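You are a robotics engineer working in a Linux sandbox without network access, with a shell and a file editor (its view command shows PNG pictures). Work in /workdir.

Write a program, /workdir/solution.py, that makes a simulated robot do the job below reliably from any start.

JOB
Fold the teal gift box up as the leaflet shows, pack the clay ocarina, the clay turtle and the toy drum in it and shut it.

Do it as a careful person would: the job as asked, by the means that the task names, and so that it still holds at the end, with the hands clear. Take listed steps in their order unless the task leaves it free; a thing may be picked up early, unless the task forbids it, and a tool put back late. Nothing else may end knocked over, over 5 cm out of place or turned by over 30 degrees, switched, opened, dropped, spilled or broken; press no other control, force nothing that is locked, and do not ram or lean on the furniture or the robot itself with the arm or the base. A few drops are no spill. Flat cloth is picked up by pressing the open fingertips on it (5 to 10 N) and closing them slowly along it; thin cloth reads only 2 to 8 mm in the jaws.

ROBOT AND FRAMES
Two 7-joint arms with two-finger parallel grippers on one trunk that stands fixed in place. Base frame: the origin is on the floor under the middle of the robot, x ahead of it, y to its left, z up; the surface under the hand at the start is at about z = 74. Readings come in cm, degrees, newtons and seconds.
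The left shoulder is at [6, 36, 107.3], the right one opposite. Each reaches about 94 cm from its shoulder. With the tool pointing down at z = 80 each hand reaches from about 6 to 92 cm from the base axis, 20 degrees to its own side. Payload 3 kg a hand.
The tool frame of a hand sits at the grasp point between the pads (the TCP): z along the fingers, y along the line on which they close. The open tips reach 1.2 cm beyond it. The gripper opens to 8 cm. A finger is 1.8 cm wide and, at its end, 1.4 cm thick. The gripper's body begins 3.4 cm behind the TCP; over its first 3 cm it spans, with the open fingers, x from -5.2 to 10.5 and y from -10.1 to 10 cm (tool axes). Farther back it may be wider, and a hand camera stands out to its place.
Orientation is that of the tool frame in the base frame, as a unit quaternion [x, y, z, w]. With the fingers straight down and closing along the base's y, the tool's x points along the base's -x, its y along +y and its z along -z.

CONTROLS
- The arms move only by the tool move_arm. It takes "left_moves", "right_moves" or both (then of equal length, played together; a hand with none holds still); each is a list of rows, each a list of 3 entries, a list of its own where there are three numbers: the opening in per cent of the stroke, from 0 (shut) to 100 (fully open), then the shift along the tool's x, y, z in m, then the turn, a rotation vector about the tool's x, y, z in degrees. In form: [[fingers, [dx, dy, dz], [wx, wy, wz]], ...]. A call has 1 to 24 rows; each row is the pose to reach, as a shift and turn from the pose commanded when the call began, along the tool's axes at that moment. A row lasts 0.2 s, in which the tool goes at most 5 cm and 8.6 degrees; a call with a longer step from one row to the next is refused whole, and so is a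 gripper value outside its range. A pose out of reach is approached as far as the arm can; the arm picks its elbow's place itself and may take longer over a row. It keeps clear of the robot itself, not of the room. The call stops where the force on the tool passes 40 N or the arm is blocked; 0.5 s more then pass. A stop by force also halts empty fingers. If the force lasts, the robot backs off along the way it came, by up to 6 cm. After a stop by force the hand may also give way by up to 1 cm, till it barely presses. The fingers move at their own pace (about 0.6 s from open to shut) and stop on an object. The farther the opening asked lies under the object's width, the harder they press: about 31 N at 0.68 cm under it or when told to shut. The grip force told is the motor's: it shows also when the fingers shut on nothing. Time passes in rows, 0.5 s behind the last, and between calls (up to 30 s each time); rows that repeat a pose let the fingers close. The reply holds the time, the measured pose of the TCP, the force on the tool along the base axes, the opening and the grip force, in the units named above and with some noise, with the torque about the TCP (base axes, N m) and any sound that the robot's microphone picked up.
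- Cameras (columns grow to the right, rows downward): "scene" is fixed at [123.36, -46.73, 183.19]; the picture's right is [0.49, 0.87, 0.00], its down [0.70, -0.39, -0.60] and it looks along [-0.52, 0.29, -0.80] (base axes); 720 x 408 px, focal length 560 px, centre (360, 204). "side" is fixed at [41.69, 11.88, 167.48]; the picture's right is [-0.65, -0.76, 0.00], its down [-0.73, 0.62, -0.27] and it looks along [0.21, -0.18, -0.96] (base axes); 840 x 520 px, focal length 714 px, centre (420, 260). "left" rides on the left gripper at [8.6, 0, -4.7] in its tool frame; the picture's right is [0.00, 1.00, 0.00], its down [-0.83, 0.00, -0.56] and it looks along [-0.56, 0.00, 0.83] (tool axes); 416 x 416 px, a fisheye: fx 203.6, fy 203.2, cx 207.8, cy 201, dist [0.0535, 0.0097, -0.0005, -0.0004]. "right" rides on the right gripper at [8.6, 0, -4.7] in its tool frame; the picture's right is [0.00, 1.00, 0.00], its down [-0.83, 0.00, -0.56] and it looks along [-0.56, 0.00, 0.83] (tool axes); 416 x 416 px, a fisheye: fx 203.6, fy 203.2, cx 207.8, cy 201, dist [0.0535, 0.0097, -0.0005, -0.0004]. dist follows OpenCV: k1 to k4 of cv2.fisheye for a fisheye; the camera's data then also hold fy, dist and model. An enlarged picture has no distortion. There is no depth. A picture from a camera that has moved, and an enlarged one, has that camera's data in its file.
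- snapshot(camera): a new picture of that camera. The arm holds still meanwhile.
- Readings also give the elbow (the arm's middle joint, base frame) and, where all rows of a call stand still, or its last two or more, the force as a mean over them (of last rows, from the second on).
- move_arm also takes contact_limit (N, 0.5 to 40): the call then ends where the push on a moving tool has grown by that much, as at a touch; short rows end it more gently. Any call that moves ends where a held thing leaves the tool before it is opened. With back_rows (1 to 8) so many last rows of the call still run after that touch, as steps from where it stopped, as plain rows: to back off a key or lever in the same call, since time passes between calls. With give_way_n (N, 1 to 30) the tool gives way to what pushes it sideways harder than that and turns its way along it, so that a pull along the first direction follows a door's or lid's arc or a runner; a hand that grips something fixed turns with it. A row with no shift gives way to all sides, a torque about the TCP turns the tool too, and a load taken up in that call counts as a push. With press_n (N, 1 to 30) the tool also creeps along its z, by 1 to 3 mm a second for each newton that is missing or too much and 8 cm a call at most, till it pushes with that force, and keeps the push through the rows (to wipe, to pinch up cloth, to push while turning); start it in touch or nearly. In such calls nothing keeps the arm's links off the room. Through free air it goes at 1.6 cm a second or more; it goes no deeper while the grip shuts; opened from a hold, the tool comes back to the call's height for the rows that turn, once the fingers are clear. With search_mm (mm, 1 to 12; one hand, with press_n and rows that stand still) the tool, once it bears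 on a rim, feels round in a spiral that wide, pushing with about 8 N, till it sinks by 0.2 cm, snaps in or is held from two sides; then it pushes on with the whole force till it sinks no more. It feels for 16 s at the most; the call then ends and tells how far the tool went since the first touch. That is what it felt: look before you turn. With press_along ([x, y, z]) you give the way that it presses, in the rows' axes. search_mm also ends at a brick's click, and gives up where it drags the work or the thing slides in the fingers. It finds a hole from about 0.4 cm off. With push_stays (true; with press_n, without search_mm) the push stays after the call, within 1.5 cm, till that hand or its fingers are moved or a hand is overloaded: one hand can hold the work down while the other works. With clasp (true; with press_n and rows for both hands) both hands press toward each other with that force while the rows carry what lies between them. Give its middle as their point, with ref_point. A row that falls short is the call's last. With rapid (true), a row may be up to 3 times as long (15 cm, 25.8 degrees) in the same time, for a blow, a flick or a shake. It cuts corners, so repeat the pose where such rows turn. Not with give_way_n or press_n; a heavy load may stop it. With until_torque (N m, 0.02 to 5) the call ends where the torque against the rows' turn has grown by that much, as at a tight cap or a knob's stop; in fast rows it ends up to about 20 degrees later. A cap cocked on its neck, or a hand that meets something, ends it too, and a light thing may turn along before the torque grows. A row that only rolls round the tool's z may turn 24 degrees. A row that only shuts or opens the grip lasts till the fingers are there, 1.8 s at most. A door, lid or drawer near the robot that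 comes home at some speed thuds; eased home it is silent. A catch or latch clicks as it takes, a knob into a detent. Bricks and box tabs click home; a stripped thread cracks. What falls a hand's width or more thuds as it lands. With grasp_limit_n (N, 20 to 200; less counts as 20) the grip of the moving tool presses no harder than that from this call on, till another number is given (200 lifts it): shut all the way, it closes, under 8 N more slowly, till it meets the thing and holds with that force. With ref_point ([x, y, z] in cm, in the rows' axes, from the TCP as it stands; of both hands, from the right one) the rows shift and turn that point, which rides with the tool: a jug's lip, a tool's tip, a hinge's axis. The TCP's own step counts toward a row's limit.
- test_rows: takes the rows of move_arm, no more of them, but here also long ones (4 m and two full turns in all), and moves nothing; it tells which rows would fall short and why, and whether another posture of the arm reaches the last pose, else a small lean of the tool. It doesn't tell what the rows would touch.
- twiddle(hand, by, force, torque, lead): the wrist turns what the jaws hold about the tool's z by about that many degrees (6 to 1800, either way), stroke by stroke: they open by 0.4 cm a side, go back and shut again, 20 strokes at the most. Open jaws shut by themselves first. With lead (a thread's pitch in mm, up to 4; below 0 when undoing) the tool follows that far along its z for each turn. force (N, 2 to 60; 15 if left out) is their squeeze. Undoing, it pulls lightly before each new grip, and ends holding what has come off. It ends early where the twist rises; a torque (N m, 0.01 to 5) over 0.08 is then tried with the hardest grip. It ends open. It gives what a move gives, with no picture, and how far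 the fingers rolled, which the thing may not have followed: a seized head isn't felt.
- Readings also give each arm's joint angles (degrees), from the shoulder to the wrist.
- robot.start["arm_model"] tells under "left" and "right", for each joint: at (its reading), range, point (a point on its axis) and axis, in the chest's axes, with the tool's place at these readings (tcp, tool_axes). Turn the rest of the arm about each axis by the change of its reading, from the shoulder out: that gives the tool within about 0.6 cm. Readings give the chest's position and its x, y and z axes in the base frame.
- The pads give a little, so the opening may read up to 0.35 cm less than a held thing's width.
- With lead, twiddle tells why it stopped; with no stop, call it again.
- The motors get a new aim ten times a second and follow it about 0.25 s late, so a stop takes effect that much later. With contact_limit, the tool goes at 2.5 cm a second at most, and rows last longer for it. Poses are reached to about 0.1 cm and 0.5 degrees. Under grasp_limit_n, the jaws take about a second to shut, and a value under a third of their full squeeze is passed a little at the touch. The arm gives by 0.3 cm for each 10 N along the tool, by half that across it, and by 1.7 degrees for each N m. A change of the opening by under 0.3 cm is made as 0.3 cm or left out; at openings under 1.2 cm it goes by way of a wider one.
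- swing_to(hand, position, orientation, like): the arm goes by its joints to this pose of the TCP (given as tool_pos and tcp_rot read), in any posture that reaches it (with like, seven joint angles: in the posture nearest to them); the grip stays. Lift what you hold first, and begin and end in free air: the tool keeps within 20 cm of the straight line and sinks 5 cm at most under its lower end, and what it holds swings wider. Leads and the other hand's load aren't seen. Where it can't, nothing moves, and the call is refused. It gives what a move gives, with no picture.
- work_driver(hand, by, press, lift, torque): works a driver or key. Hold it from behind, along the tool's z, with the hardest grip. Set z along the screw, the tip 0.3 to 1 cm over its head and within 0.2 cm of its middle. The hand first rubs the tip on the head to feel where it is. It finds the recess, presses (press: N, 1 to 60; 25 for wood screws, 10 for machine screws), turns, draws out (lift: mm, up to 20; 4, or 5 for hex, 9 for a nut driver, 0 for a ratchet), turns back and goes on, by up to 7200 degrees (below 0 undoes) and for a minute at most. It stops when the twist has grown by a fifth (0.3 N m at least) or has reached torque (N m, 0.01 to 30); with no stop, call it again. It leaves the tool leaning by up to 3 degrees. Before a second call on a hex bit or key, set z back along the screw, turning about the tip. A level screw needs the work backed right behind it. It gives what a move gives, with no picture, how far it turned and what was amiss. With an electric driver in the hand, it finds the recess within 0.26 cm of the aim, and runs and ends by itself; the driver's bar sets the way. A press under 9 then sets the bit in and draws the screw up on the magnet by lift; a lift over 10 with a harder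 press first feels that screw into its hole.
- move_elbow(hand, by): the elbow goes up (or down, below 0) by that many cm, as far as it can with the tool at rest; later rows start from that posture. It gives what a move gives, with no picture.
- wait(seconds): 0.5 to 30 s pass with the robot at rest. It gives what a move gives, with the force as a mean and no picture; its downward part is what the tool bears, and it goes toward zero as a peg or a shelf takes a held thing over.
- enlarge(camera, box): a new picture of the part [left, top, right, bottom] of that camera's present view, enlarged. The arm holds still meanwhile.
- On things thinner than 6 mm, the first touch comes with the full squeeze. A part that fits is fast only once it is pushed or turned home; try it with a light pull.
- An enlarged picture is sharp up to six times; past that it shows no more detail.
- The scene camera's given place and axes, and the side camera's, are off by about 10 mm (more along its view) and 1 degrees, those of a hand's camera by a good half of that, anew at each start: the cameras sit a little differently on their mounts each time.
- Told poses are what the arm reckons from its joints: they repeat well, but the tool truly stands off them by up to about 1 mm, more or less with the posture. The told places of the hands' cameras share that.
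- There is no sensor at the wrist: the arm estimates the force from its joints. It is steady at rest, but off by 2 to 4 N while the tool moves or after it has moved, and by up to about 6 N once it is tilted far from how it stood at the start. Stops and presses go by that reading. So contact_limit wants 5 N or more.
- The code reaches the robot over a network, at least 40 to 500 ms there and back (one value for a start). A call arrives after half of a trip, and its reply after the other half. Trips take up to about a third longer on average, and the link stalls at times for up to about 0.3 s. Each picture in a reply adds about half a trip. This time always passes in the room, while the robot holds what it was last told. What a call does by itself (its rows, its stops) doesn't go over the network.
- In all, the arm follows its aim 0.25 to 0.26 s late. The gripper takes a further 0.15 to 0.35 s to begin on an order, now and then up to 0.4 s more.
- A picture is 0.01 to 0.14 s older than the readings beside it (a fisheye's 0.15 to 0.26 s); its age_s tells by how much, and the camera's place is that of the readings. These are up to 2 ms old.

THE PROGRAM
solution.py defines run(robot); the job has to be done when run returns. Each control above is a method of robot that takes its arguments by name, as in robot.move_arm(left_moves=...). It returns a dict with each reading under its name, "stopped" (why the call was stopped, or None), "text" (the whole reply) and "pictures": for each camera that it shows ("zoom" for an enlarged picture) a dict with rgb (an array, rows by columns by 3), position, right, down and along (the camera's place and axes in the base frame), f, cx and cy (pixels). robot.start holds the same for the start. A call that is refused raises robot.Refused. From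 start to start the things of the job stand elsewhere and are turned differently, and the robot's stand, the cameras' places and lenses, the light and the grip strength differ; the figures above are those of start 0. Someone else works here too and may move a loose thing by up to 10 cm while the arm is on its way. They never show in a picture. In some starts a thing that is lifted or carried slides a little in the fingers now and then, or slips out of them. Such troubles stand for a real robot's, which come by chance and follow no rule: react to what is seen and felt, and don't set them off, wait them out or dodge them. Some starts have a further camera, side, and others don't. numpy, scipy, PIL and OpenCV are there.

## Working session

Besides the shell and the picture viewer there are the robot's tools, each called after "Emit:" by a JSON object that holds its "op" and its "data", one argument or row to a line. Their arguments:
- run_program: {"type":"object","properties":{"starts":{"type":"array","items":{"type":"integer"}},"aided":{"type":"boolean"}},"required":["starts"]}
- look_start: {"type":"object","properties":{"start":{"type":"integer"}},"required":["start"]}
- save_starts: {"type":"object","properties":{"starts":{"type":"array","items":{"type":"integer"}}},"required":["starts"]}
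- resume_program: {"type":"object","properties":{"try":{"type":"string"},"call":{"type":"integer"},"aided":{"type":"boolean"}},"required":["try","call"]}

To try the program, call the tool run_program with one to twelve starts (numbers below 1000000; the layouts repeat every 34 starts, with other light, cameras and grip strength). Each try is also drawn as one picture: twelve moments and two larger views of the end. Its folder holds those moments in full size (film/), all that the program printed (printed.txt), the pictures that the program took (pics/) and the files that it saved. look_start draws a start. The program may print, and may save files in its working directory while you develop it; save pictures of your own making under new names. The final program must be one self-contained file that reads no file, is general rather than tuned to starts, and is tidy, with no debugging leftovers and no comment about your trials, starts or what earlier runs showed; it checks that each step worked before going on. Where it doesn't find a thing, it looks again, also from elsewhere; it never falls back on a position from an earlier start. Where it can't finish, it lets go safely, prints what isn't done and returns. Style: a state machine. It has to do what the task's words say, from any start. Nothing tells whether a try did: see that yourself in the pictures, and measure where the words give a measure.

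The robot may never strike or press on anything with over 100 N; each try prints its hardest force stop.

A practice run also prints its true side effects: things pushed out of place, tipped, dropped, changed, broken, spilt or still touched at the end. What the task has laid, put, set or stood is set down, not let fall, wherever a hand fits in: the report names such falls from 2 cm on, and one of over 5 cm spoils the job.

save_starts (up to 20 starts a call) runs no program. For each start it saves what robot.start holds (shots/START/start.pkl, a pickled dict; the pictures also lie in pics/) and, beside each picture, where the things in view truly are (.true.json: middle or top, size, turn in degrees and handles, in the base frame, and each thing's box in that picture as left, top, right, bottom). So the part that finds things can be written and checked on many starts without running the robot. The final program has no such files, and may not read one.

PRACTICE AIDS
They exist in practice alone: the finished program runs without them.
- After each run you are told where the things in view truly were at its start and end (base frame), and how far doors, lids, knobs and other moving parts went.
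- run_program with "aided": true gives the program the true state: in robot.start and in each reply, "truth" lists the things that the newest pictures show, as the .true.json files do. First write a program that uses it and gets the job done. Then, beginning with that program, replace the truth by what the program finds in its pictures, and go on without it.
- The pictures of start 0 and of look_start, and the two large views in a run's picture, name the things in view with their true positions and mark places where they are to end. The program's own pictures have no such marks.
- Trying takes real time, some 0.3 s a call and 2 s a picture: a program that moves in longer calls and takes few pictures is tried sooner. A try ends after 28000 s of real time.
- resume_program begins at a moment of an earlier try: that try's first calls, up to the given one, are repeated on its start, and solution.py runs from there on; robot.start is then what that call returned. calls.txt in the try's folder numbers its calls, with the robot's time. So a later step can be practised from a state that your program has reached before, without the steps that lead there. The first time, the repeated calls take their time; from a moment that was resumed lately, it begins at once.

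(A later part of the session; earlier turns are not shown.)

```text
truly, at the start (base frame, cm): teal gift box middle [59.4, -13.5, 74.1], turned 119.0 degrees; clay ocarina middle [81.0, 2.2, 75.1], turned -158.0 degrees; teal gift box inside top [59.2, -13.5, 74.3], turned 119.0 degrees; clay turtle middle [57.2, 5.9, 75.1], turned -14.0 degrees; toy drum middle [41.5, 2.3, 75.1], turned -47.0 degrees; teal gift box back wall middle [50.9, -18.2, 74.1], turned to -0.0 degrees (shut 90.0, open 0.0); teal gift box left back ear middle [55.8, -27.1, 74.1], turned to 0.0 degrees (shut 90.0, open 0.0); leaflet middle [54.8, 28.2, 87.3], turned -3.0 degrees; teal gift box lid middle [42.8, -22.6, 74.1], turned to -0.0 degrees (shut 90.0, open 0.0); teal gift box left lid wing middle [46.9, -30.7, 74.1], turned to 0.0 degrees (shut 90.0, open 0.0); teal gift box left side middle [64.3, -22.4, 74.1], turned to -0.0 degrees (shut 90.0, open 0.0); teal gift box right back ear middle [46.0, -9.2, 74.1], turned to 0.0 degrees (shut 90.0, open 0.0); teal gift box right lid wing middle [38.1, -14.7, 74.1], turned to 0.0 degrees (shut 90.0, open 0.0); teal gift box right side middle [54.5, -4.5, 74.1], turned to -0.0 degrees (shut 90.0, open 0.0); teal gift box lid flap middle [35.1, -26.8, 74.1], turned to 0.0 degrees (shut 90.0, open 0.0); teal gift box front wall middle [67.9, -8.8, 74.1], turned to -0.0 degrees (shut 90.0, open 0.0)
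truly, at the end (base frame, cm): teal gift box middle [59.4, -13.5, 74.1], turned 119.0 degrees; clay ocarina middle [81.0, 2.2, 75.1], turned -158.0 degrees; teal gift box inside top [59.2, -13.5, 74.3], turned 119.0 degrees; clay turtle middle [57.2, 5.9, 75.1], turned -14.0 degrees; toy drum middle [41.5, 2.3, 75.1], turned -47.0 degrees; teal gift box right back ear middle [46.0, -9.2, 74.1], turned to 0.0 degrees (shut 90.0, open 0.0); teal gift box right lid wing middle [38.1, -14.7, 74.1], turned to 0.0 degrees (shut 90.0, open 0.0); teal gift box right side middle [54.5, -4.5, 74.1], turned to -0.0 degrees (shut 90.0, open 0.0); teal gift box back wall middle [50.9, -18.2, 74.1], turned to -0.0 degrees (shut 90.0, open 0.0); teal gift box lid middle [42.8, -22.6, 74.1], turned to -0.0 degrees (shut 90.0, open 0.0); teal gift box right front ear middle [63.0, 0.2, 74.1], turned to -0.0 degrees (shut 90.0, open 0.0); teal gift box left lid wing middle [46.9, -30.7, 74.1], turned to 0.0 degrees (shut 90.0, open 0.0); teal gift box lid flap middle [35.1, -26.8, 74.1], turned to 0.0 degrees (shut 90.0, open 0.0); teal gift box left back ear middle [55.8, -27.1, 74.1], turned to 0.0 degrees (shut 90.0, open 0.0); leaflet middle [54.8, 28.2, 87.3], turned -3.0 degrees; teal gift box front wall middle [67.9, -8.8, 74.1], turned to -0.0 degrees (shut 90.0, open 0.0)
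truly, parts that move: teal gift box back wall turns from 90 (shut) to 0 (open) degrees: -0 at the start, -0 to -0 on the way, -0 at the end; teal gift box left back ear turns from 90 (shut) to 0 (open) degrees: 0 at the start, 0 to 0 on the way, 0 at the end; teal gift box lid turns from 90 (shut) to 0 (open) degrees: -0 at the start, -0 to -0 on the way, -0 at the end; teal gift box left lid wing turns from 90 (shut) to 0 (open) degrees: 0 at the start, 0 to 0 on the way, 0 at the end; teal gift box left side turns from 90 (shut) to 0 (open) degrees: -0 at the start, -0 to -0 on the way, -0 at the end; teal gift box right back ear turns from 90 (shut) to 0 (open) degrees: 0 at the start, 0 to 0 on the way, 0 at the end; teal gift box right lid wing turns from 90 (shut) to 0 (open) degrees: 0 at the start, 0 to 0 on the way, 0 at the end; teal gift box right side turns from 90 (shut) to 0 (open) degrees: -0 at the start, -0 to -0 on the way, -0 at the end

start 14: the program ran to its end; ended at 11 s after 13 calls; force stops 0; side effects: none; picture: runs/036_start14/film.png
truly, at the start (base frame, cm): teal gift box middle [65.2, -20.1, 74.1], turned 82.0 degrees; clay ocarina middle [85.2, -8.9, 75.1], turned 157.0 degrees; teal gift box inside top [65.1, -20.1, 74.3], turned 82.0 degrees; clay turtle middle [74.4, 0.4, 75.1], turned -6.0 degrees; toy drum middle [56.7, 1.0, 75.1], turned -29.0 degrees; leaflet middle [68.0, 18.8, 87.3], turned -3.0 degrees; teal gift box left lid wing middle [44.9, -26.4, 74.1], turned to 0.0 degrees (shut 90.0, open 0.0); teal gift box left back ear middle [54.2, -28.8, 74.1], turned to 0.0 degrees (shut 90.0, open 0.0); teal gift box lid middle [46.5, -17.4, 74.1], turned to 0.0 degrees (shut 90.0, open 0.0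); teal gift box back wall middle [55.6, -18.7, 74.1], turned to -0.0 degrees (shut 90.0, open 0.0); teal gift box lid flap middle [37.9, -16.1, 74.1], turned to 0.0 degrees (shut 90.0, open 0.0); teal gift box left side middle [63.8, -30.2, 74.1], turned to -0.0 degrees (shut 90.0, open 0.0); teal gift box right lid wing middle [47.5, -8.3, 74.1], turned to 0.0 degrees (shut 90.0, open 0.0); teal gift box right back ear middle [57.1, -8.6, 74.1], turned to 0.0 degrees (shut 90.0, open 0.0); teal gift box right side middle [66.7, -10.0, 74.1], turned to -0.0 degrees (shut 90.0, open 0.0); teal gift box left front ear middle [73.4, -31.6, 74.1], turned to -0.0 degrees (shut 90.0, open 0.0)
truly, at the end (base frame, cm): teal gift box middle [65.2, -20.1, 74.1], turned 82.0 degrees; clay ocarina middle [85.2, -8.9, 75.1], turned 157.0 degrees; teal gift box inside top [65.1, -20.1, 74.3], turned 82.0 degrees; clay turtle middle [74.4, 0.4, 75.1], turned -6.0 degrees; toy drum middle [56.7, 1.0, 75.1], turned -29.0 degrees; teal gift box right back ear middle [57.1, -8.6, 74.1], turned to 0.0 degrees (shut 90.0, open 0.0); teal gift box right lid wing middle [47.5, -8.3, 74.1], turned to 0.0 degrees (shut 90.0, open 0.0); teal gift box right side middle [66.7, -10.0, 74.1], turned to -0.0 degrees (shut 90.0, open 0.0); teal gift box back wall middle [55.6, -18.7, 74.1], turned to -0.0 degrees (shut 90.0, open 0.0); leaflet middle [68.0, 18.8, 87.3], turned -3.0 degrees; teal gift box lid middle [46.5, -17.4, 74.1], turned to 0.0 degrees (shut 90.0, open 0.0); teal gift box lid flap middle [37.9, -16.1, 74.1], turned to 0.0 degrees (shut 90.0, open 0.0); teal gift box right front ear middle [76.3, -11.4, 74.1], turned to -0.0 degrees (shut 90.0, open 0.0); teal gift box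 left back ear middle [54.2, -28.8, 74.1], turned to 0.0 degrees (shut 90.0, open 0.0); teal gift box left lid wing middle [44.9, -26.4, 74.1], turned to 0.0 degrees (shut 90.0, open 0.0); teal gift box front wall middle [74.9, -21.5, 74.1], turned to -0.0 degrees (shut 90.0, open 0.0)
truly, parts that move: teal gift box left lid wing turns from 90 (shut) to 0 (open) degrees: 0 at the start, 0 to 0 on the way, 0 at the end; teal gift box left back ear turns from 90 (shut) to 0 (open) degrees: 0 at the start, 0 to 0 on the way, 0 at the end; teal gift box lid turns from 90 (shut) to 0 (open) degrees: 0 at the start, 0 to 0 on the way, 0 at the end; teal gift box back wall turns from 90 (shut) to 0 (open) degrees: -0 at the start, -0 to -0 on the way, -0 at the end; teal gift box lid flap turns from 90 (shut) to 0 (open) degrees: 0 at the start, 0 to 0 on the way, 0 at the end; teal gift box left side turns from 90 (shut) to 0 (open) degrees: -0 at the start, -0 to -0 on the way, -0 at the end; teal gift box right lid wing turns from 90 (shut) to 0 (open) degrees: 0 at the start, 0 to 0 on the way, 0 at the end; teal gift box right back ear turns from 90 (shut) to 0 (open) degrees: 0 at the start, 0 to 0 on the way, 0 at the end

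start 15: the program ran to its end; ended at 17 s after 17 calls; force stops 0; side effects: none; picture: runs/036_start15/film.png
truly, at the start (base frame, cm): teal gift box middle [53.0, -5.7, 74.1], turned -92.0 degrees; clay ocarina middle [66.3, 11.3, 75.1], turned 101.0 degrees; teal gift box inside top [53.1, -5.7, 74.3], turned -92.0 degrees; clay turtle middle [57.2, 10.2, 75.1], turned 64.0 degrees; toy drum middle [46.3, 12.6, 75.1], turned 154.0 degrees; leaflet middle [55.0, 27.4, 87.3], turned 2.0 degrees; teal gift box right side middle [52.6, -15.9, 74.1], turned to -0.0 degrees (shut 90.0, open 0.0); teal gift box right back ear middle [62.3, -16.3, 74.1], turned to 0.0 degrees (shut 90.0, open 0.0); teal gift box right front ear middle [42.9, -15.6, 74.1], turned to -0.0 degrees (shut 90.0, open 0.0); teal gift box back wall middle [62.7, -6.1, 74.1], turned to -0.0 degrees (shut 90.0, open 0.0); teal gift box front wall middle [43.3, -5.4, 74.1], turned to -0.0 degrees (shut 90.0, open 0.0); teal gift box right lid wing middle [71.9, -15.6, 74.1], turned to 0.0 degrees (shut 90.0, open 0.0); teal gift box wall top middle [40.4, -5.3, 74.1], turned to -0.0 degrees (shut 90.0, open 0.0); teal gift box inner wall middle [37.5, -5.2, 74.1], turned to 0.0 degrees (shut 90.0, open 0.0); teal gift box lid middle [71.9, -6.4, 74.1], turned to 0.0 degrees (shut 90.0, open 0.0); teal gift box left side middle [53.4, 4.5, 74.1], turned to -0.0 degrees (shut 90.0, open 0.0)
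truly, at the end (base frame, cm): teal gift box middle [53.0, -5.7, 74.1], turned -92.0 degrees; clay ocarina middle [66.3, 11.3, 75.1], turned 101.0 degrees; teal gift box inside top [53.1, -5.7, 74.3], turned -92.0 degrees; clay turtle middle [57.2, 10.2, 75.1], turned 64.0 degrees; toy drum middle [46.3, 12.6, 75.1], turned 154.0 degrees; teal gift box left front ear middle [43.6, 4.8, 74.1], turned to -0.0 degrees (shut 90.0, open 0.0); teal gift box left side middle [53.4, 4.5, 74.1], turned to -0.0 degrees (shut 90.0, open 0.0); leaflet middle [55.0, 27.4, 87.3], turned 2.0 degrees; teal gift box front wall middle [43.3, -5.4, 74.1], turned to -0.0 degrees (shut 90.0, open 0.0); teal gift box wall top middle [40.4, -5.3, 74.1], turned to -0.0 degrees (shut 90.0, open 0.0); teal gift box inner wall middle [37.5, -5.2, 74.1], turned to 0.0 degrees (shut 90.0, open 0.0); teal gift box left back ear middle [63.0, 4.1, 74.1], turned to 0.0 degrees (shut 90.0, open 0.0); teal gift box back wall middle [62.7, -6.1, 74.1], turned to -0.0 degrees (shut 90.0, open 0.0); teal gift box right front ear middle [42.9, -15.6, 74.1], turned to -0.0 degrees (shut 90.0, open 0.0); teal gift box right side middle [52.6, -15.9, 74.1], turned to -0.0 degrees (shut 90.0, open 0.0); teal gift box left lid wing middle [72.5, 2.7, 74.1], turned to 0.0 degrees (shut 90.0, open 0.0)
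truly, parts that move: teal gift box right side turns from 90 (shut) to 0 (open) degrees: -0 at the start, -0 to -0 on the way, -0 at the end; teal gift box right back ear turns from 90 (shut) to 0 (open) degrees: 0 at the start, 0 to 0 on the way, 0 at the end; teal gift box right front ear turns from 90 (shut) to 0 (open) degrees: -0 at the start, -0 to -0 on the way, -0 at the end; teal gift box back wall turns from 90 (shut) to 0 (open) degrees: -0 at the start, -0 to -0 on the way, -0 at the end; teal gift box front wall turns from 90 (shut) to 0 (open) degrees: -0 at the start, -0 to -0 on the way, -0 at the end; teal gift box right lid wing turns from 90 (shut) to 0 (open) degrees: 0 at the start, 0 to 0 on the way, 0 at the end; teal gift box wall top turns from 90 (shut) to 0 (open) degrees: -0 at the start, -0 to -0 on the way, -0 at the end; teal gift box inner wall turns from 90 (shut) to 0 (open) degrees: 0 at the start, 0 to 0 on the way, 0 at the end

start 16: the program ran to its end; ended at 16 s after 15 calls; force stops 0; side effects: none; picture: runs/036_start16/film.png
truly, at the start (base frame, cm): teal gift box middle [50.6, -23.1, 74.1], turned 113.0 degrees; clay ocarina middle [37.1, -7.8, 75.1], turned -92.0 degrees; teal gift box inside top [50.4, -23.1, 74.3], turned 113.0 degrees; clay turtle middle [64.5, 0.2, 75.1], turned -125.0 degrees; toy drum middle [72.4, -2.3, 75.1], turned -1.0 degrees; leaflet middle [50.8, 18.4, 87.3], turned -6.0 degrees; teal gift box left side middle [54.6, -32.5, 74.1], turned to -0.0 degrees (shut 90.0, open 0.0); teal gift box left back ear middle [45.6, -36.2, 74.1], turned to 0.0 degrees (shut 90.0, open 0.0); teal gift box left front ear middle [63.5, -28.6, 74.1], turned to -0.0 degrees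 (shut 90.0, open 0.0); teal gift box right front ear middle [55.6, -9.9, 74.1], turned to -0.0 degrees (shut 90.0, open 0.0); teal gift box right side middle [46.6, -13.6, 74.1], turned to -0.0 degrees (shut 90.0, open 0.0); teal gift box back wall middle [41.6, -26.9, 74.1], turned to -0.0 degrees (shut 90.0, open 0.0); teal gift box front wall middle [59.5, -19.3, 74.1], turned to -0.0 degrees (shut 90.0, open 0.0); teal gift box left lid wing middle [36.4, -39.0, 74.1], turned to 0.0 degrees (shut 90.0, open 0.0); teal gift box wall top middle [62.2, -18.1, 74.1], turned to -0.0 degrees (shut 90.0, open 0.0); teal gift box inner wall middle [64.8, -17.0, 74.1], turned to -0.0 degrees (shut 90.0, open 0.0)
truly, at the end (base frame, cm): teal gift box middle [50.6, -23.1, 74.1], turned 113.0 degrees; clay ocarina middle [37.1, -7.8, 75.1], turned -92.0 degrees; teal gift box inside top [50.4, -23.1, 74.3], turned 113.0 degrees; clay turtle middle [64.5, 0.2, 75.1], turned -125.0 degrees; toy drum middle [72.4, -2.3, 75.1], turned -1.0 degrees; teal gift box right front ear middle [55.6, -9.9, 74.1], turned to -0.0 degrees (shut 90.0, open 0.0); teal gift box inner wall middle [64.8, -17.0, 74.1], turned to -0.0 degrees (shut 90.0, open 0.0); teal gift box wall top middle [62.2, -18.1, 74.1], turned to -0.0 degrees (shut 90.0, open 0.0); teal gift box front wall middle [59.5, -19.3, 74.1], turned to -0.0 degrees (shut 90.0, open 0.0); leaflet middle [50.8, 18.4, 87.3], turned -6.0 degrees; teal gift box right side middle [46.6, -13.6, 74.1], turned to -0.0 degrees (shut 90.0, open 0.0); teal gift box left back ear middle [45.6, -36.2, 74.1], turned to 0.0 degrees (shut 90.0, open 0.0); teal gift box left side middle [54.6, -32.5, 74.1], turned to -0.0 degrees (shut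 90.0, open 0.0); teal gift box left front ear middle [63.5, -28.6, 74.1], turned to -0.0 degrees (shut 90.0, open 0.0); teal gift box left lid wing middle [36.4, -39.0, 74.1], turned to 0.0 degrees (shut 90.0, open 0.0); flute pipe middle [90.8, -14.0, 79.8], turned 0.0 degrees
truly, parts that move: teal gift box left side turns from 90 (shut) to 0 (open) degrees: -0 at the start, -0 to -0 on the way, -0 at the end; teal gift box left back ear turns from 90 (shut) to 0 (open) degrees: 0 at the start, 0 to 0 on the way, 0 at the end; teal gift box left front ear turns from 90 (shut) to 0 (open) degrees: -0 at the start, -0 to -0 on the way, -0 at the end; teal gift box right front ear turns from 90 (shut) to 0 (open) degrees: -0 at the start, -0 to -0 on the way, -0 at the end; teal gift box right side turns from 90 (shut) to 0 (open) degrees: -0 at the start, -0 to -0 on the way, -0 at the end; teal gift box back wall turns from 90 (shut) to 0 (open) degrees: -0 at the start, -0 to -0 on the way, -0 at the end; teal gift box front wall turns from 90 (shut) to 0 (open) degrees: -0 at the start, -0 to -0 on the way, -0 at the end; teal gift box left lid wing turns from 90 (shut) to 0 (open) degrees: 0 at the start, 0 to 0 on the way, 0 at the end

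start 17: the program ran to its end; ended at 15 s after 13 calls; force stops 0; side effects: none; picture: runs/036_start17/film.png
truly, at the start (base frame, cm): teal gift box middle [65.0, -11.4, 74.1], turned 76.0 degrees; clay ocarina middle [85.0, 2.6, 75.1], turned -18.0 degrees; teal gift box inside top [64.8, -11.4, 74.3], turned 76.0 degrees; clay turtle middle [64.7, 12.5, 75.1], turned -13.0 degrees; toy drum middle [81.8, 11.9, 75.1], turned -37.0 degrees; teal gift box left side middle [62.6, -21.3, 74.1], turned to -0.0 degrees (shut 90.0, open 0.0); teal gift box left front ear middle [72.1, -23.6, 74.1], turned to -0.0 degrees (shut 90.0, open 0.0); teal gift box left back ear middle [53.2, -19.0, 74.1], turned to 0.0 degrees (shut 90.0, open 0.0); teal gift box front wall middle [74.4, -13.7, 74.1], turned to -0.0 degrees (shut 90.0, open 0.0); teal gift box wall top middle [77.2, -14.3, 74.1], turned to -0.0 degrees (shut 90.0, open 0.0); teal gift box back wall middle [55.5, -9.1, 74.1], turned to -0.0 degrees (shut 90.0, open 0.0); teal gift box inner wall middle [80.0, -15.0, 74.1], turned to 0.0 degrees (shut 90.0, open 0.0); leaflet middle [62.7, 32.7, 87.3], turned 5.0 degrees; teal gift box left lid wing middle [44.1, -15.8, 74.1], turned to 0.0 degrees (shut 90.0, open 0.0); teal gift box right side middle [67.4, -1.5, 74.1], turned to -0.0 degrees (shut 90.0, open 0.0); teal gift box right front ear middle [76.8, -3.8, 74.1], turned to -0.0 degrees (shut 90.0, open 0.0)
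truly, at the end (base frame, cm): teal gift box middle [65.0, -11.4, 74.1], turned 76.0 degrees; clay ocarina middle [85.0, 2.6, 75.1], turned -18.0 degrees; teal gift box inside top [64.8, -11.4, 74.3], turned 76.0 degrees; clay turtle middle [64.7, 12.5, 75.1], turned -13.0 degrees; toy drum middle [81.8, 11.9, 75.1], turned -37.0 degrees; teal gift box right back ear middle [58.0, 0.8, 74.1], turned to 0.0 degrees (shut 90.0, open 0.0); teal gift box right side middle [67.4, -1.5, 74.1], turned to -0.0 degrees (shut 90.0, open 0.0); leaflet middle [62.7, 32.7, 87.3], turned 5.0 degrees; teal gift box right lid wing middle [48.4, 2.0, 74.1], turned to 0.0 degrees (shut 90.0, open 0.0); teal gift box right front ear middle [76.8, -3.8, 74.1], turned to -0.0 degrees (shut 90.0, open 0.0); teal gift box back wall middle [55.5, -9.1, 74.1], turned to -0.0 degrees (shut 90.0, open 0.0); teal gift box lid middle [46.6, -7.0, 74.1], turned to 0.0 degrees (shut 90.0, open 0.0); teal gift box front wall middle [74.4, -13.7, 74.1], turned to -0.0 degrees (shut 90.0, open 0.0); teal gift box wall top middle [77.2, -14.3, 74.1], turned to -0.0 degrees (shut 90.0, open 0.0); teal gift box lid flap middle [38.1, -4.9, 74.1], turned to 0.0 degrees (shut 90.0, open 0.0); teal gift box inner wall middle [80.0, -15.0, 74.1], turned to 0.0 degrees (shut 90.0, open 0.0)
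truly, parts that move: teal gift box left side turns from 90 (shut) to 0 (open) degrees: -0 at the start, -0 to -0 on the way, -0 at the end; teal gift box left front ear turns from 90 (shut) to 0 (open) degrees: -0 at the start, -0 to -0 on the way, -0 at the end; teal gift box left back ear turns from 90 (shut) to 0 (open) degrees: 0 at the start, 0 to 0 on the way, 0 at the end; teal gift box front wall turns from 90 (shut) to 0 (open) degrees: -0 at the start, -0 to -0 on the way, -0 at the end; teal gift box wall top turns from 90 (shut) to 0 (open) degrees: -0 at the start, -0 to -0 on the way, -0 at the end; teal gift box back wall turns from 90 (shut) to 0 (open) degrees: -0 at the start, -0 to -0 on the way, -0 at the end; teal gift box inner wall turns from 90 (shut) to 0 (open) degrees: 0 at the start, 0 to 0 on the way, 0 at the end; teal gift box left lid wing turns from 90 (shut) to 0 (open) degrees: 0 at the start, 0 to 0 on the way, 0 at the end

start 22: the program ran to its end; ended at 20 s after 15 calls; force stops 0; side effects: none; picture: runs/036_start22/film.png
truly, at the start (base frame, cm): teal gift box middle [69.8, -14.3, 74.1], turned 92.0 degrees; clay ocarina middle [83.7, 5.3, 75.1], turned 147.0 degrees; teal gift box inside top [69.7, -14.3, 74.3], turned 92.0 degrees; clay turtle middle [61.6, 4.7, 75.1], turned 1.0 degrees; toy drum middle [44.4, 2.0, 75.1], turned 168.0 degrees; leaflet middle [55.9, 23.6, 87.3], turned -2.0 degrees; teal gift box left lid wing middle [50.8, -24.0, 74.1], turned to 0.0 degrees (shut 90.0, open 0.0); teal gift box lid middle [50.9, -14.8, 74.1], turned to 0.0 degrees (shut 90.0, open 0.0); teal gift box lid flap middle [42.2, -15.1, 74.1], turned to 0.0 degrees (shut 90.0, open 0.0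); teal gift box left back ear middle [60.4, -24.8, 74.1], turned to 0.0 degrees (shut 90.0, open 0.0); teal gift box right lid wing middle [50.4, -5.7, 74.1], turned to 0.0 degrees (shut 90.0, open 0.0); teal gift box right back ear middle [59.9, -4.4, 74.1], turned to 0.0 degrees (shut 90.0, open 0.0); teal gift box back wall middle [60.1, -14.6, 74.1], turned to -0.0 degrees (shut 90.0, open 0.0); teal gift box right side middle [69.6, -4.1, 74.1], turned to -0.0 degrees (shut 90.0, open 0.0); teal gift box left side middle [70.1, -24.5, 74.1], turned to -0.0 degrees (shut 90.0, open 0.0); teal gift box right front ear middle [79.3, -3.9, 74.1], turned to -0.0 degrees (shut 90.0, open 0.0)
truly, at the end (base frame, cm): teal gift box middle [69.8, -14.3, 74.1], turned 92.0 degrees; clay ocarina middle [83.7, 5.3, 75.1], turned 147.0 degrees; teal gift box inside top [69.7, -14.3, 74.3], turned 92.0 degrees; clay turtle middle [61.6, 4.7, 75.1], turned 1.0 degrees; toy drum middle [44.4, 2.0, 75.1], turned 168.0 degrees; teal gift box right lid wing middle [50.4, -5.7, 74.1], turned to 0.0 degrees (shut 90.0, open 0.0); teal gift box lid flap middle [42.2, -15.1, 74.1], turned to 0.0 degrees (shut 90.0, open 0.0); teal gift box lid middle [50.9, -14.8, 74.1], turned to 0.0 degrees (shut 90.0, open 0.0); teal gift box right back ear middle [59.9, -4.4, 74.1], turned to 0.0 degrees (shut 90.0, open 0.0); leaflet middle [55.9, 23.6, 87.3], turned -2.0 degrees; teal gift box back wall middle [60.1, -14.6, 74.1], turned to -0.0 degrees (shut 90.0, open 0.0); teal gift box left lid wing middle [50.8, -24.0, 74.1], turned to 0.0 degrees (shut 90.0, open 0.0); teal gift box right side middle [69.6, -4.1, 74.1], turned to -0.0 degrees (shut 90.0, open 0.0); teal gift box left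 back ear middle [60.4, -24.8, 74.1], turned to 0.0 degrees (shut 90.0, open 0.0); teal gift box left side middle [70.1, -24.5, 74.1], turned to -0.0 degrees (shut 90.0, open 0.0); teal gift box right front ear middle [79.3, -3.9, 74.1], turned to -0.0 degrees (shut 90.0, open 0.0)
truly, parts that move: teal gift box left lid wing turns from 90 (shut) to 0 (open) degrees: 0 at the start, 0 to 0 on the way, 0 at the end; teal gift box lid turns from 90 (shut) to 0 (open) degrees: 0 at the start, 0 to 0 on the way, 0 at the end; teal gift box lid flap turns from 90 (shut) to 0 (open) degrees: 0 at the start, 0 to 0 on the way, 0 at the end; teal gift box left back ear turns from 90 (shut) to 0 (open) degrees: 0 at the start, 0 to 0 on the way, 0 at the end; teal gift box right lid wing turns from 90 (shut) to 0 (open) degrees: 0 at the start, 0 to 0 on the way, 0 at the end; teal gift box right back ear turns from 90 (shut) to 0 (open) degrees: 0 at the start, 0 to 0 on the way, 0 at the end; teal gift box back wall turns from 90 (shut) to 0 (open) degrees: -0 at the start, -0 to -0 on the way, -0 at the end; teal gift box right side turns from 90 (shut) to 0 (open) degrees: -0 at the start, -0 to -0 on the way, -0 at the end

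start 23: the program ran to its end; ended at 19 s after 15 calls; force stops 0; side effects: none; picture: runs/036_start23/film.png
truly, at the start (base frame, cm): teal gift box middle [60.0, -13.6, 74.1], turned 121.0 degrees; clay ocarina middle [81.3, 0.6, 75.1], turned -41.0 degrees; teal gift box inside top [59.8, -13.7, 74.3], turned 121.0 degrees; clay turtle middle [63.1, 11.8, 75.1], turned -59.0 degrees; toy drum middle [40.8, 0.9, 75.1], turned -107.0 degrees; leaflet middle [55.4, 28.1, 87.3], turned -4.0 degrees; teal gift box left lid wing middle [48.3, -31.4, 74.1], turned to 0.0 degrees (shut 90.0, open 0.0); teal gift box left back ear middle [57.0, -27.3, 74.1], turned to 0.0 degrees (shut 90.0, open 0.0); teal gift box lid middle [43.8, -23.4, 74.1], turned to -0.0 degrees (shut 90.0, open 0.0); teal gift box back wall middle [51.7, -18.6, 74.1], turned to -0.0 degrees (shut 90.0, open 0.0); teal gift box lid flap middle [36.3, -27.9, 74.1], turned to 0.0 degrees (shut 90.0, open 0.0); teal gift box left side middle [65.3, -22.3, 74.1], turned to 0.0 degrees (shut 90.0, open 0.0); teal gift box right lid wing middle [38.8, -15.8, 74.1], turned to 0.0 degrees (shut 90.0, open 0.0); teal gift box right back ear middle [46.4, -9.9, 74.1], turned to 0.0 degrees (shut 90.0, open 0.0); teal gift box right side middle [54.7, -4.9, 74.1], turned to -0.0 degrees (shut 90.0, open 0.0); teal gift box right front ear middle [63.0, 0.2, 74.1], turned to -0.0 degrees (shut 90.0, open 0.0)
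truly, at the end (base frame, cm): teal gift box middle [60.0, -13.6, 74.1], turned 121.0 degrees; clay ocarina middle [81.3, 0.6, 75.1], turned -41.0 degrees; teal gift box inside top [59.8, -13.7, 74.3], turned 121.0 degrees; clay turtle middle [63.1, 11.8, 75.1], turned -59.0 degrees; toy drum middle [40.8, 0.9, 75.1], turned -107.0 degrees; teal gift box right back ear middle [46.4, -9.9, 74.1], turned to 0.0 degrees (shut 90.0, open 0.0); teal gift box right lid wing middle [38.8, -15.8, 74.1], turned to 0.0 degrees (shut 90.0, open 0.0); teal gift box right side middle [54.7, -4.9, 74.1], turned to -0.0 degrees (shut 90.0, open 0.0); teal gift box back wall middle [51.7, -18.6, 74.1], turned to -0.0 degrees (shut 90.0, open 0.0); teal gift box lid middle [43.8, -23.4, 74.1], turned to -0.0 degrees (shut 90.0, open 0.0); teal gift box right front ear middle [63.0, 0.2, 74.1], turned to -0.0 degrees (shut 90.0, open 0.0); teal gift box left lid wing middle [48.3, -31.4, 74.1], turned to 0.0 degrees (shut 90.0, open 0.0); teal gift box lid flap middle [36.3, -27.9, 74.1], turned to 0.0 degrees (shut 90.0, open 0.0); teal gift box left back ear middle [57.0, -27.3, 74.1], turned to 0.0 degrees (shut 90.0, open 0.0); leaflet middle [55.4, 28.1, 87.3], turned -4.0 degrees; teal gift box front wall middle [68.3, -8.5, 74.1], turned to -0.0 degrees (shut 90.0, open 0.0)
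truly, parts that move: teal gift box left lid wing turns from 90 (shut) to 0 (open) degrees: 0 at the start, 0 to 0 on the way, 0 at the end; teal gift box left back ear turns from 90 (shut) to 0 (open) degrees: 0 at the start, 0 to 0 on the way, 0 at the end; teal gift box lid turns from 90 (shut) to 0 (open) degrees: -0 at the start, -0 to -0 on the way, -0 at the end; teal gift box back wall turns from 90 (shut) to 0 (open) degrees: -0 at the start, -0 to -0 on the way, -0 at the end; teal gift box lid flap turns from 90 (shut) to 0 (open) degrees: 0 at the start, 0 to 0 on the way, 0 at the end; teal gift box left side turns from 90 (shut) to 0 (open) degrees: 0 at the start, 0 to 0 on the way, 0 at the end; teal gift box right lid wing turns from 90 (shut) to 0 (open) degrees: 0 at the start, 0 to 0 on the way, 0 at the end; teal gift box right back ear turns from 90 (shut) to 0 (open) degrees: 0 at the start, 0 to 0 on the way, 0 at the end

start 26: the program ran to its end; ended at 18 s after 15 calls; force stops 0; side effects: none; picture: runs/036_start26/film.png
truly, at the start (base frame, cm): teal gift box middle [69.2, -2.0, 74.1], turned 93.0 degrees; clay ocarina middle [89.9, 13.2, 75.1], turned 107.0 degrees; teal gift box inside top [69.0, -2.0, 74.3], turned 93.0 degrees; clay turtle middle [64.6, 16.7, 75.1], turned 131.0 degrees; toy drum middle [56.0, 17.5, 75.1], turned -102.0 degrees; leaflet middle [65.0, 32.3, 87.3], turned 0.0 degrees; teal gift box right lid wing middle [49.5, 6.2, 74.1], turned to 0.0 degrees (shut 90.0, open 0.0); teal gift box left back ear middle [60.0, -12.7, 74.1], turned to 0.0 degrees (shut 90.0, open 0.0); teal gift box right back ear middle [59.0, 7.7, 74.1], turned to 0.0 degrees (shut 90.0, open 0.0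); teal gift box left side middle [69.7, -12.2, 74.1], turned to -0.0 degrees (shut 90.0, open 0.0); teal gift box left lid wing middle [50.4, -12.0, 74.1], turned to 0.0 degrees (shut 90.0, open 0.0); teal gift box back wall middle [59.5, -2.5, 74.1], turned to -0.0 degrees (shut 90.0, open 0.0); teal gift box lid middle [50.3, -2.9, 74.1], turned to 0.0 degrees (shut 90.0, open 0.0); teal gift box left front ear middle [79.4, -11.7, 74.1], turned to -0.0 degrees (shut 90.0, open 0.0); teal gift box right side middle [68.7, 8.2, 74.1], turned to -0.0 degrees (shut 90.0, open 0.0); teal gift box lid flap middle [41.5, -3.3, 74.1], turned to 0.0 degrees (shut 90.0, open 0.0)
truly, at the end (base frame, cm): teal gift box middle [69.2, -2.0, 74.1], turned 93.0 degrees; clay ocarina middle [89.9, 13.2, 75.1], turned 107.0 degrees; teal gift box inside top [69.0, -2.0, 74.3], turned 93.0 degrees; clay turtle middle [64.6, 16.7, 75.1], turned 131.0 degrees; toy drum middle [56.0, 17.5, 75.1], turned -102.0 degrees; teal gift box right back ear middle [59.0, 7.7, 74.1], turned to 0.0 degrees (shut 90.0, open 0.0); teal gift box right lid wing middle [49.5, 6.2, 74.1], turned to 0.0 degrees (shut 90.0, open 0.0); leaflet middle [65.0, 32.3, 87.3], turned 0.0 degrees; teal gift box right side middle [68.7, 8.2, 74.1], turned to -0.0 degrees (shut 90.0, open 0.0); teal gift box back wall middle [59.5, -2.5, 74.1], turned to -0.0 degrees (shut 90.0, open 0.0); teal gift box lid middle [50.3, -2.9, 74.1], turned to 0.0 degrees (shut 90.0, open 0.0); teal gift box lid flap middle [41.5, -3.3, 74.1], turned to 0.0 degrees (shut 90.0, open 0.0); teal gift box right front ear middle [78.4, 8.7, 74.1], turned to -0.0 degrees (shut 90.0, open 0.0); teal gift box left lid wing middle [50.4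, -12.0, 74.1], turned to 0.0 degrees (shut 90.0, open 0.0); teal gift box left back ear middle [60.0, -12.7, 74.1], turned to 0.0 degrees (shut 90.0, open 0.0); teal gift box front wall middle [78.9, -1.5, 74.1], turned to -0.0 degrees (shut 90.0, open 0.0)
truly, parts that move: teal gift box right lid wing turns from 90 (shut) to 0 (open) degrees: 0 at the start, 0 to 0 on the way, 0 at the end; teal gift box left back ear turns from 90 (shut) to 0 (open) degrees: 0 at the start, 0 to 0 on the way, 0 at the end; teal gift box right back ear turns from 90 (shut) to 0 (open) degrees: 0 at the start, 0 to 0 on the way, 0 at the end; teal gift box left side turns from 90 (shut) to 0 (open) degrees: -0 at the start, -0 to -0 on the way, -0 at the end; teal gift box left lid wing turns from 90 (shut) to 0 (open) degrees: 0 at the start, 0 to 0 on the way, 0 at the end; teal gift box back wall turns from 90 (shut) to 0 (open) degrees: -0 at the start, -0 to -0 on the way, -0 at the end; teal gift box lid turns from 90 (shut) to 0 (open) degrees: 0 at the start, 0 to 0 on the way, 0 at the end; teal gift box left front ear turns from 90 (shut) to 0 (open) degrees: -0 at the start, -0 to -0 on the way, -0 at the end

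start 30: the program ran to its end; ended at 14 s after 15 calls; force stops 0; side effects: none; picture: runs/036_start30/film.png
truly, at the start (base frame, cm): teal gift box middle [58.0, -14.1, 74.1], turned 62.0 degrees; clay ocarina middle [75.4, -2.7, 75.1], turned -58.0 degrees; teal gift box inside top [57.9, -14.1, 74.3], turned 62.0 degrees; clay turtle middle [61.0, 5.4, 75.1], turned -116.0 degrees; toy drum middle [52.5, 7.6, 75.1], turned 180.0 degrees; leaflet middle [62.3, 24.2, 87.3], turned -4.0 degrees; teal gift box left front ear middle [61.9, -27.7, 74.1], turned to -0.0 degrees (shut 90.0, open 0.0); teal gift box left side middle [53.2, -23.2, 74.1], turned to -0.0 degrees (shut 90.0, open 0.0); teal gift box front wall middle [66.6, -18.7, 74.1], turned to -0.0 degrees (shut 90.0, open 0.0); teal gift box left back ear middle [44.7, -18.7, 74.1], turned to 0.0 degrees (shut 90.0, open 0.0); teal gift box wall top middle [69.2, -20.0, 74.1], turned to -0.0 degrees (shut 90.0, open 0.0); teal gift box right lid wing middle [45.2, 2.9, 74.1], turned to 0.0 degrees (shut 90.0, open 0.0); teal gift box inner wall middle [71.7, -21.3, 74.1], turned to -0.0 degrees (shut 90.0, open 0.0); teal gift box right back ear middle [54.2, -0.6, 74.1], turned to 0.0 degrees (shut 90.0, open 0.0); teal gift box back wall middle [49.4, -9.6, 74.1], turned to -0.0 degrees (shut 90.0, open 0.0); teal gift box right side middle [62.8, -5.1, 74.1], turned to -0.0 degrees (shut 90.0, open 0.0)
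truly, at the end (base frame, cm): teal gift box middle [58.0, -14.1, 74.1], turned 62.0 degrees; clay ocarina middle [75.4, -2.7, 75.1], turned -58.0 degrees; teal gift box inside top [57.9, -14.1, 74.3], turned 62.0 degrees; clay turtle middle [61.0, 5.4, 75.1], turned -116.0 degrees; toy drum middle [52.5, 7.6, 75.1], turned 180.0 degrees; teal gift box right lid wing middle [45.2, 2.9, 74.1], turned to 0.0 degrees (shut 90.0, open 0.0); teal gift box right back ear middle [54.2, -0.6, 74.1], turned to 0.0 degrees (shut 90.0, open 0.0); teal gift box lid middle [41.3, -5.3, 74.1], turned to 0.0 degrees (shut 90.0, open 0.0); teal gift box back wall middle [49.4, -9.6, 74.1], turned to -0.0 degrees (shut 90.0, open 0.0); leaflet middle [62.3, 24.2, 87.3], turned -4.0 degrees; teal gift box right side middle [62.8, -5.1, 74.1], turned to -0.0 degrees (shut 90.0, open 0.0); teal gift box lid flap middle [33.5, -1.3, 74.1], turned to 0.0 degrees (shut 90.0, open 0.0); teal gift box left lid wing middle [36.7, -13.3, 74.1], turned to 0.0 degrees (shut 90.0, open 0.0); teal gift box left back ear middle [44.7, -18.7, 74.1], turned to 0.0 degrees (shut 90.0, open 0.0); teal gift box right front ear middle [71.4, -9.6, 74.1], turned to -0.0 degrees (shut 90.0, open 0.0); teal gift box left side middle [53.2, -23.2, 74.1], turned to -0.0 degrees (shut 90.0, open 0.0)
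truly, parts that move: teal gift box left front ear turns from 90 (shut) to 0 (open) degrees: -0 at the start, -0 to -0 on the way, -0 at the end; teal gift box left side turns from 90 (shut) to 0 (open) degrees: -0 at the start, -0 to -0 on the way, -0 at the end; teal gift box front wall turns from 90 (shut) to 0 (open) degrees: -0 at the start, -0 to -0 on the way, -0 at the end; teal gift box left back ear turns from 90 (shut) to 0 (open) degrees: 0 at the start, 0 to 0 on the way, 0 at the end; teal gift box wall top turns from 90 (shut) to 0 (open) degrees: -0 at the start, -0 to -0 on the way, -0 at the end; teal gift box right lid wing turns from 90 (shut) to 0 (open) degrees: 0 at the start, 0 to 0 on the way, 0 at the end; teal gift box inner wall turns from 90 (shut) to 0 (open) degrees: -0 at the start, -0 to -0 on the way, -0 at the end; teal gift box right back ear turns from 90 (shut) to 0 (open) degrees: 0 at the start, 0 to 0 on the way, 0 at the end
```

```bash
cd /workdir; ls -l --time-style=full-iso runs/*/data.pkl | cut -c30-
```

```text
161 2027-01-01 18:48:55.557477497 +0000 runs/036_start11/data.pkl
230 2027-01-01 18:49:24.659500322 +0000 runs/036_start13/data.pkl
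002 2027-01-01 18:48:20.736759445 +0000 runs/036_start14/data.pkl
922 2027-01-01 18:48:27.921010374 +0000 runs/036_start15/data.pkl
334 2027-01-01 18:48:56.180053470 +0000 runs/036_start16/data.pkl
470 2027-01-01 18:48:52.804760617 +0000 runs/036_start17/data.pkl
740 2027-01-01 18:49:26.668356162 +0000 runs/036_start22/data.pkl
225 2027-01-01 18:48:29.100669284 +0000 runs/036_start23/data.pkl
188 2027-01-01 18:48:27.612127252 +0000 runs/036_start26/data.pkl
252 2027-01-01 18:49:21.964761683 +0000 runs/036_start30/data.pkl
107 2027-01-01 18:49:22.936761719 +0000 runs/036_start5/data.pkl
073 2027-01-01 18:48:59.683225241 +0000 runs/036_start6/data.pkl
```

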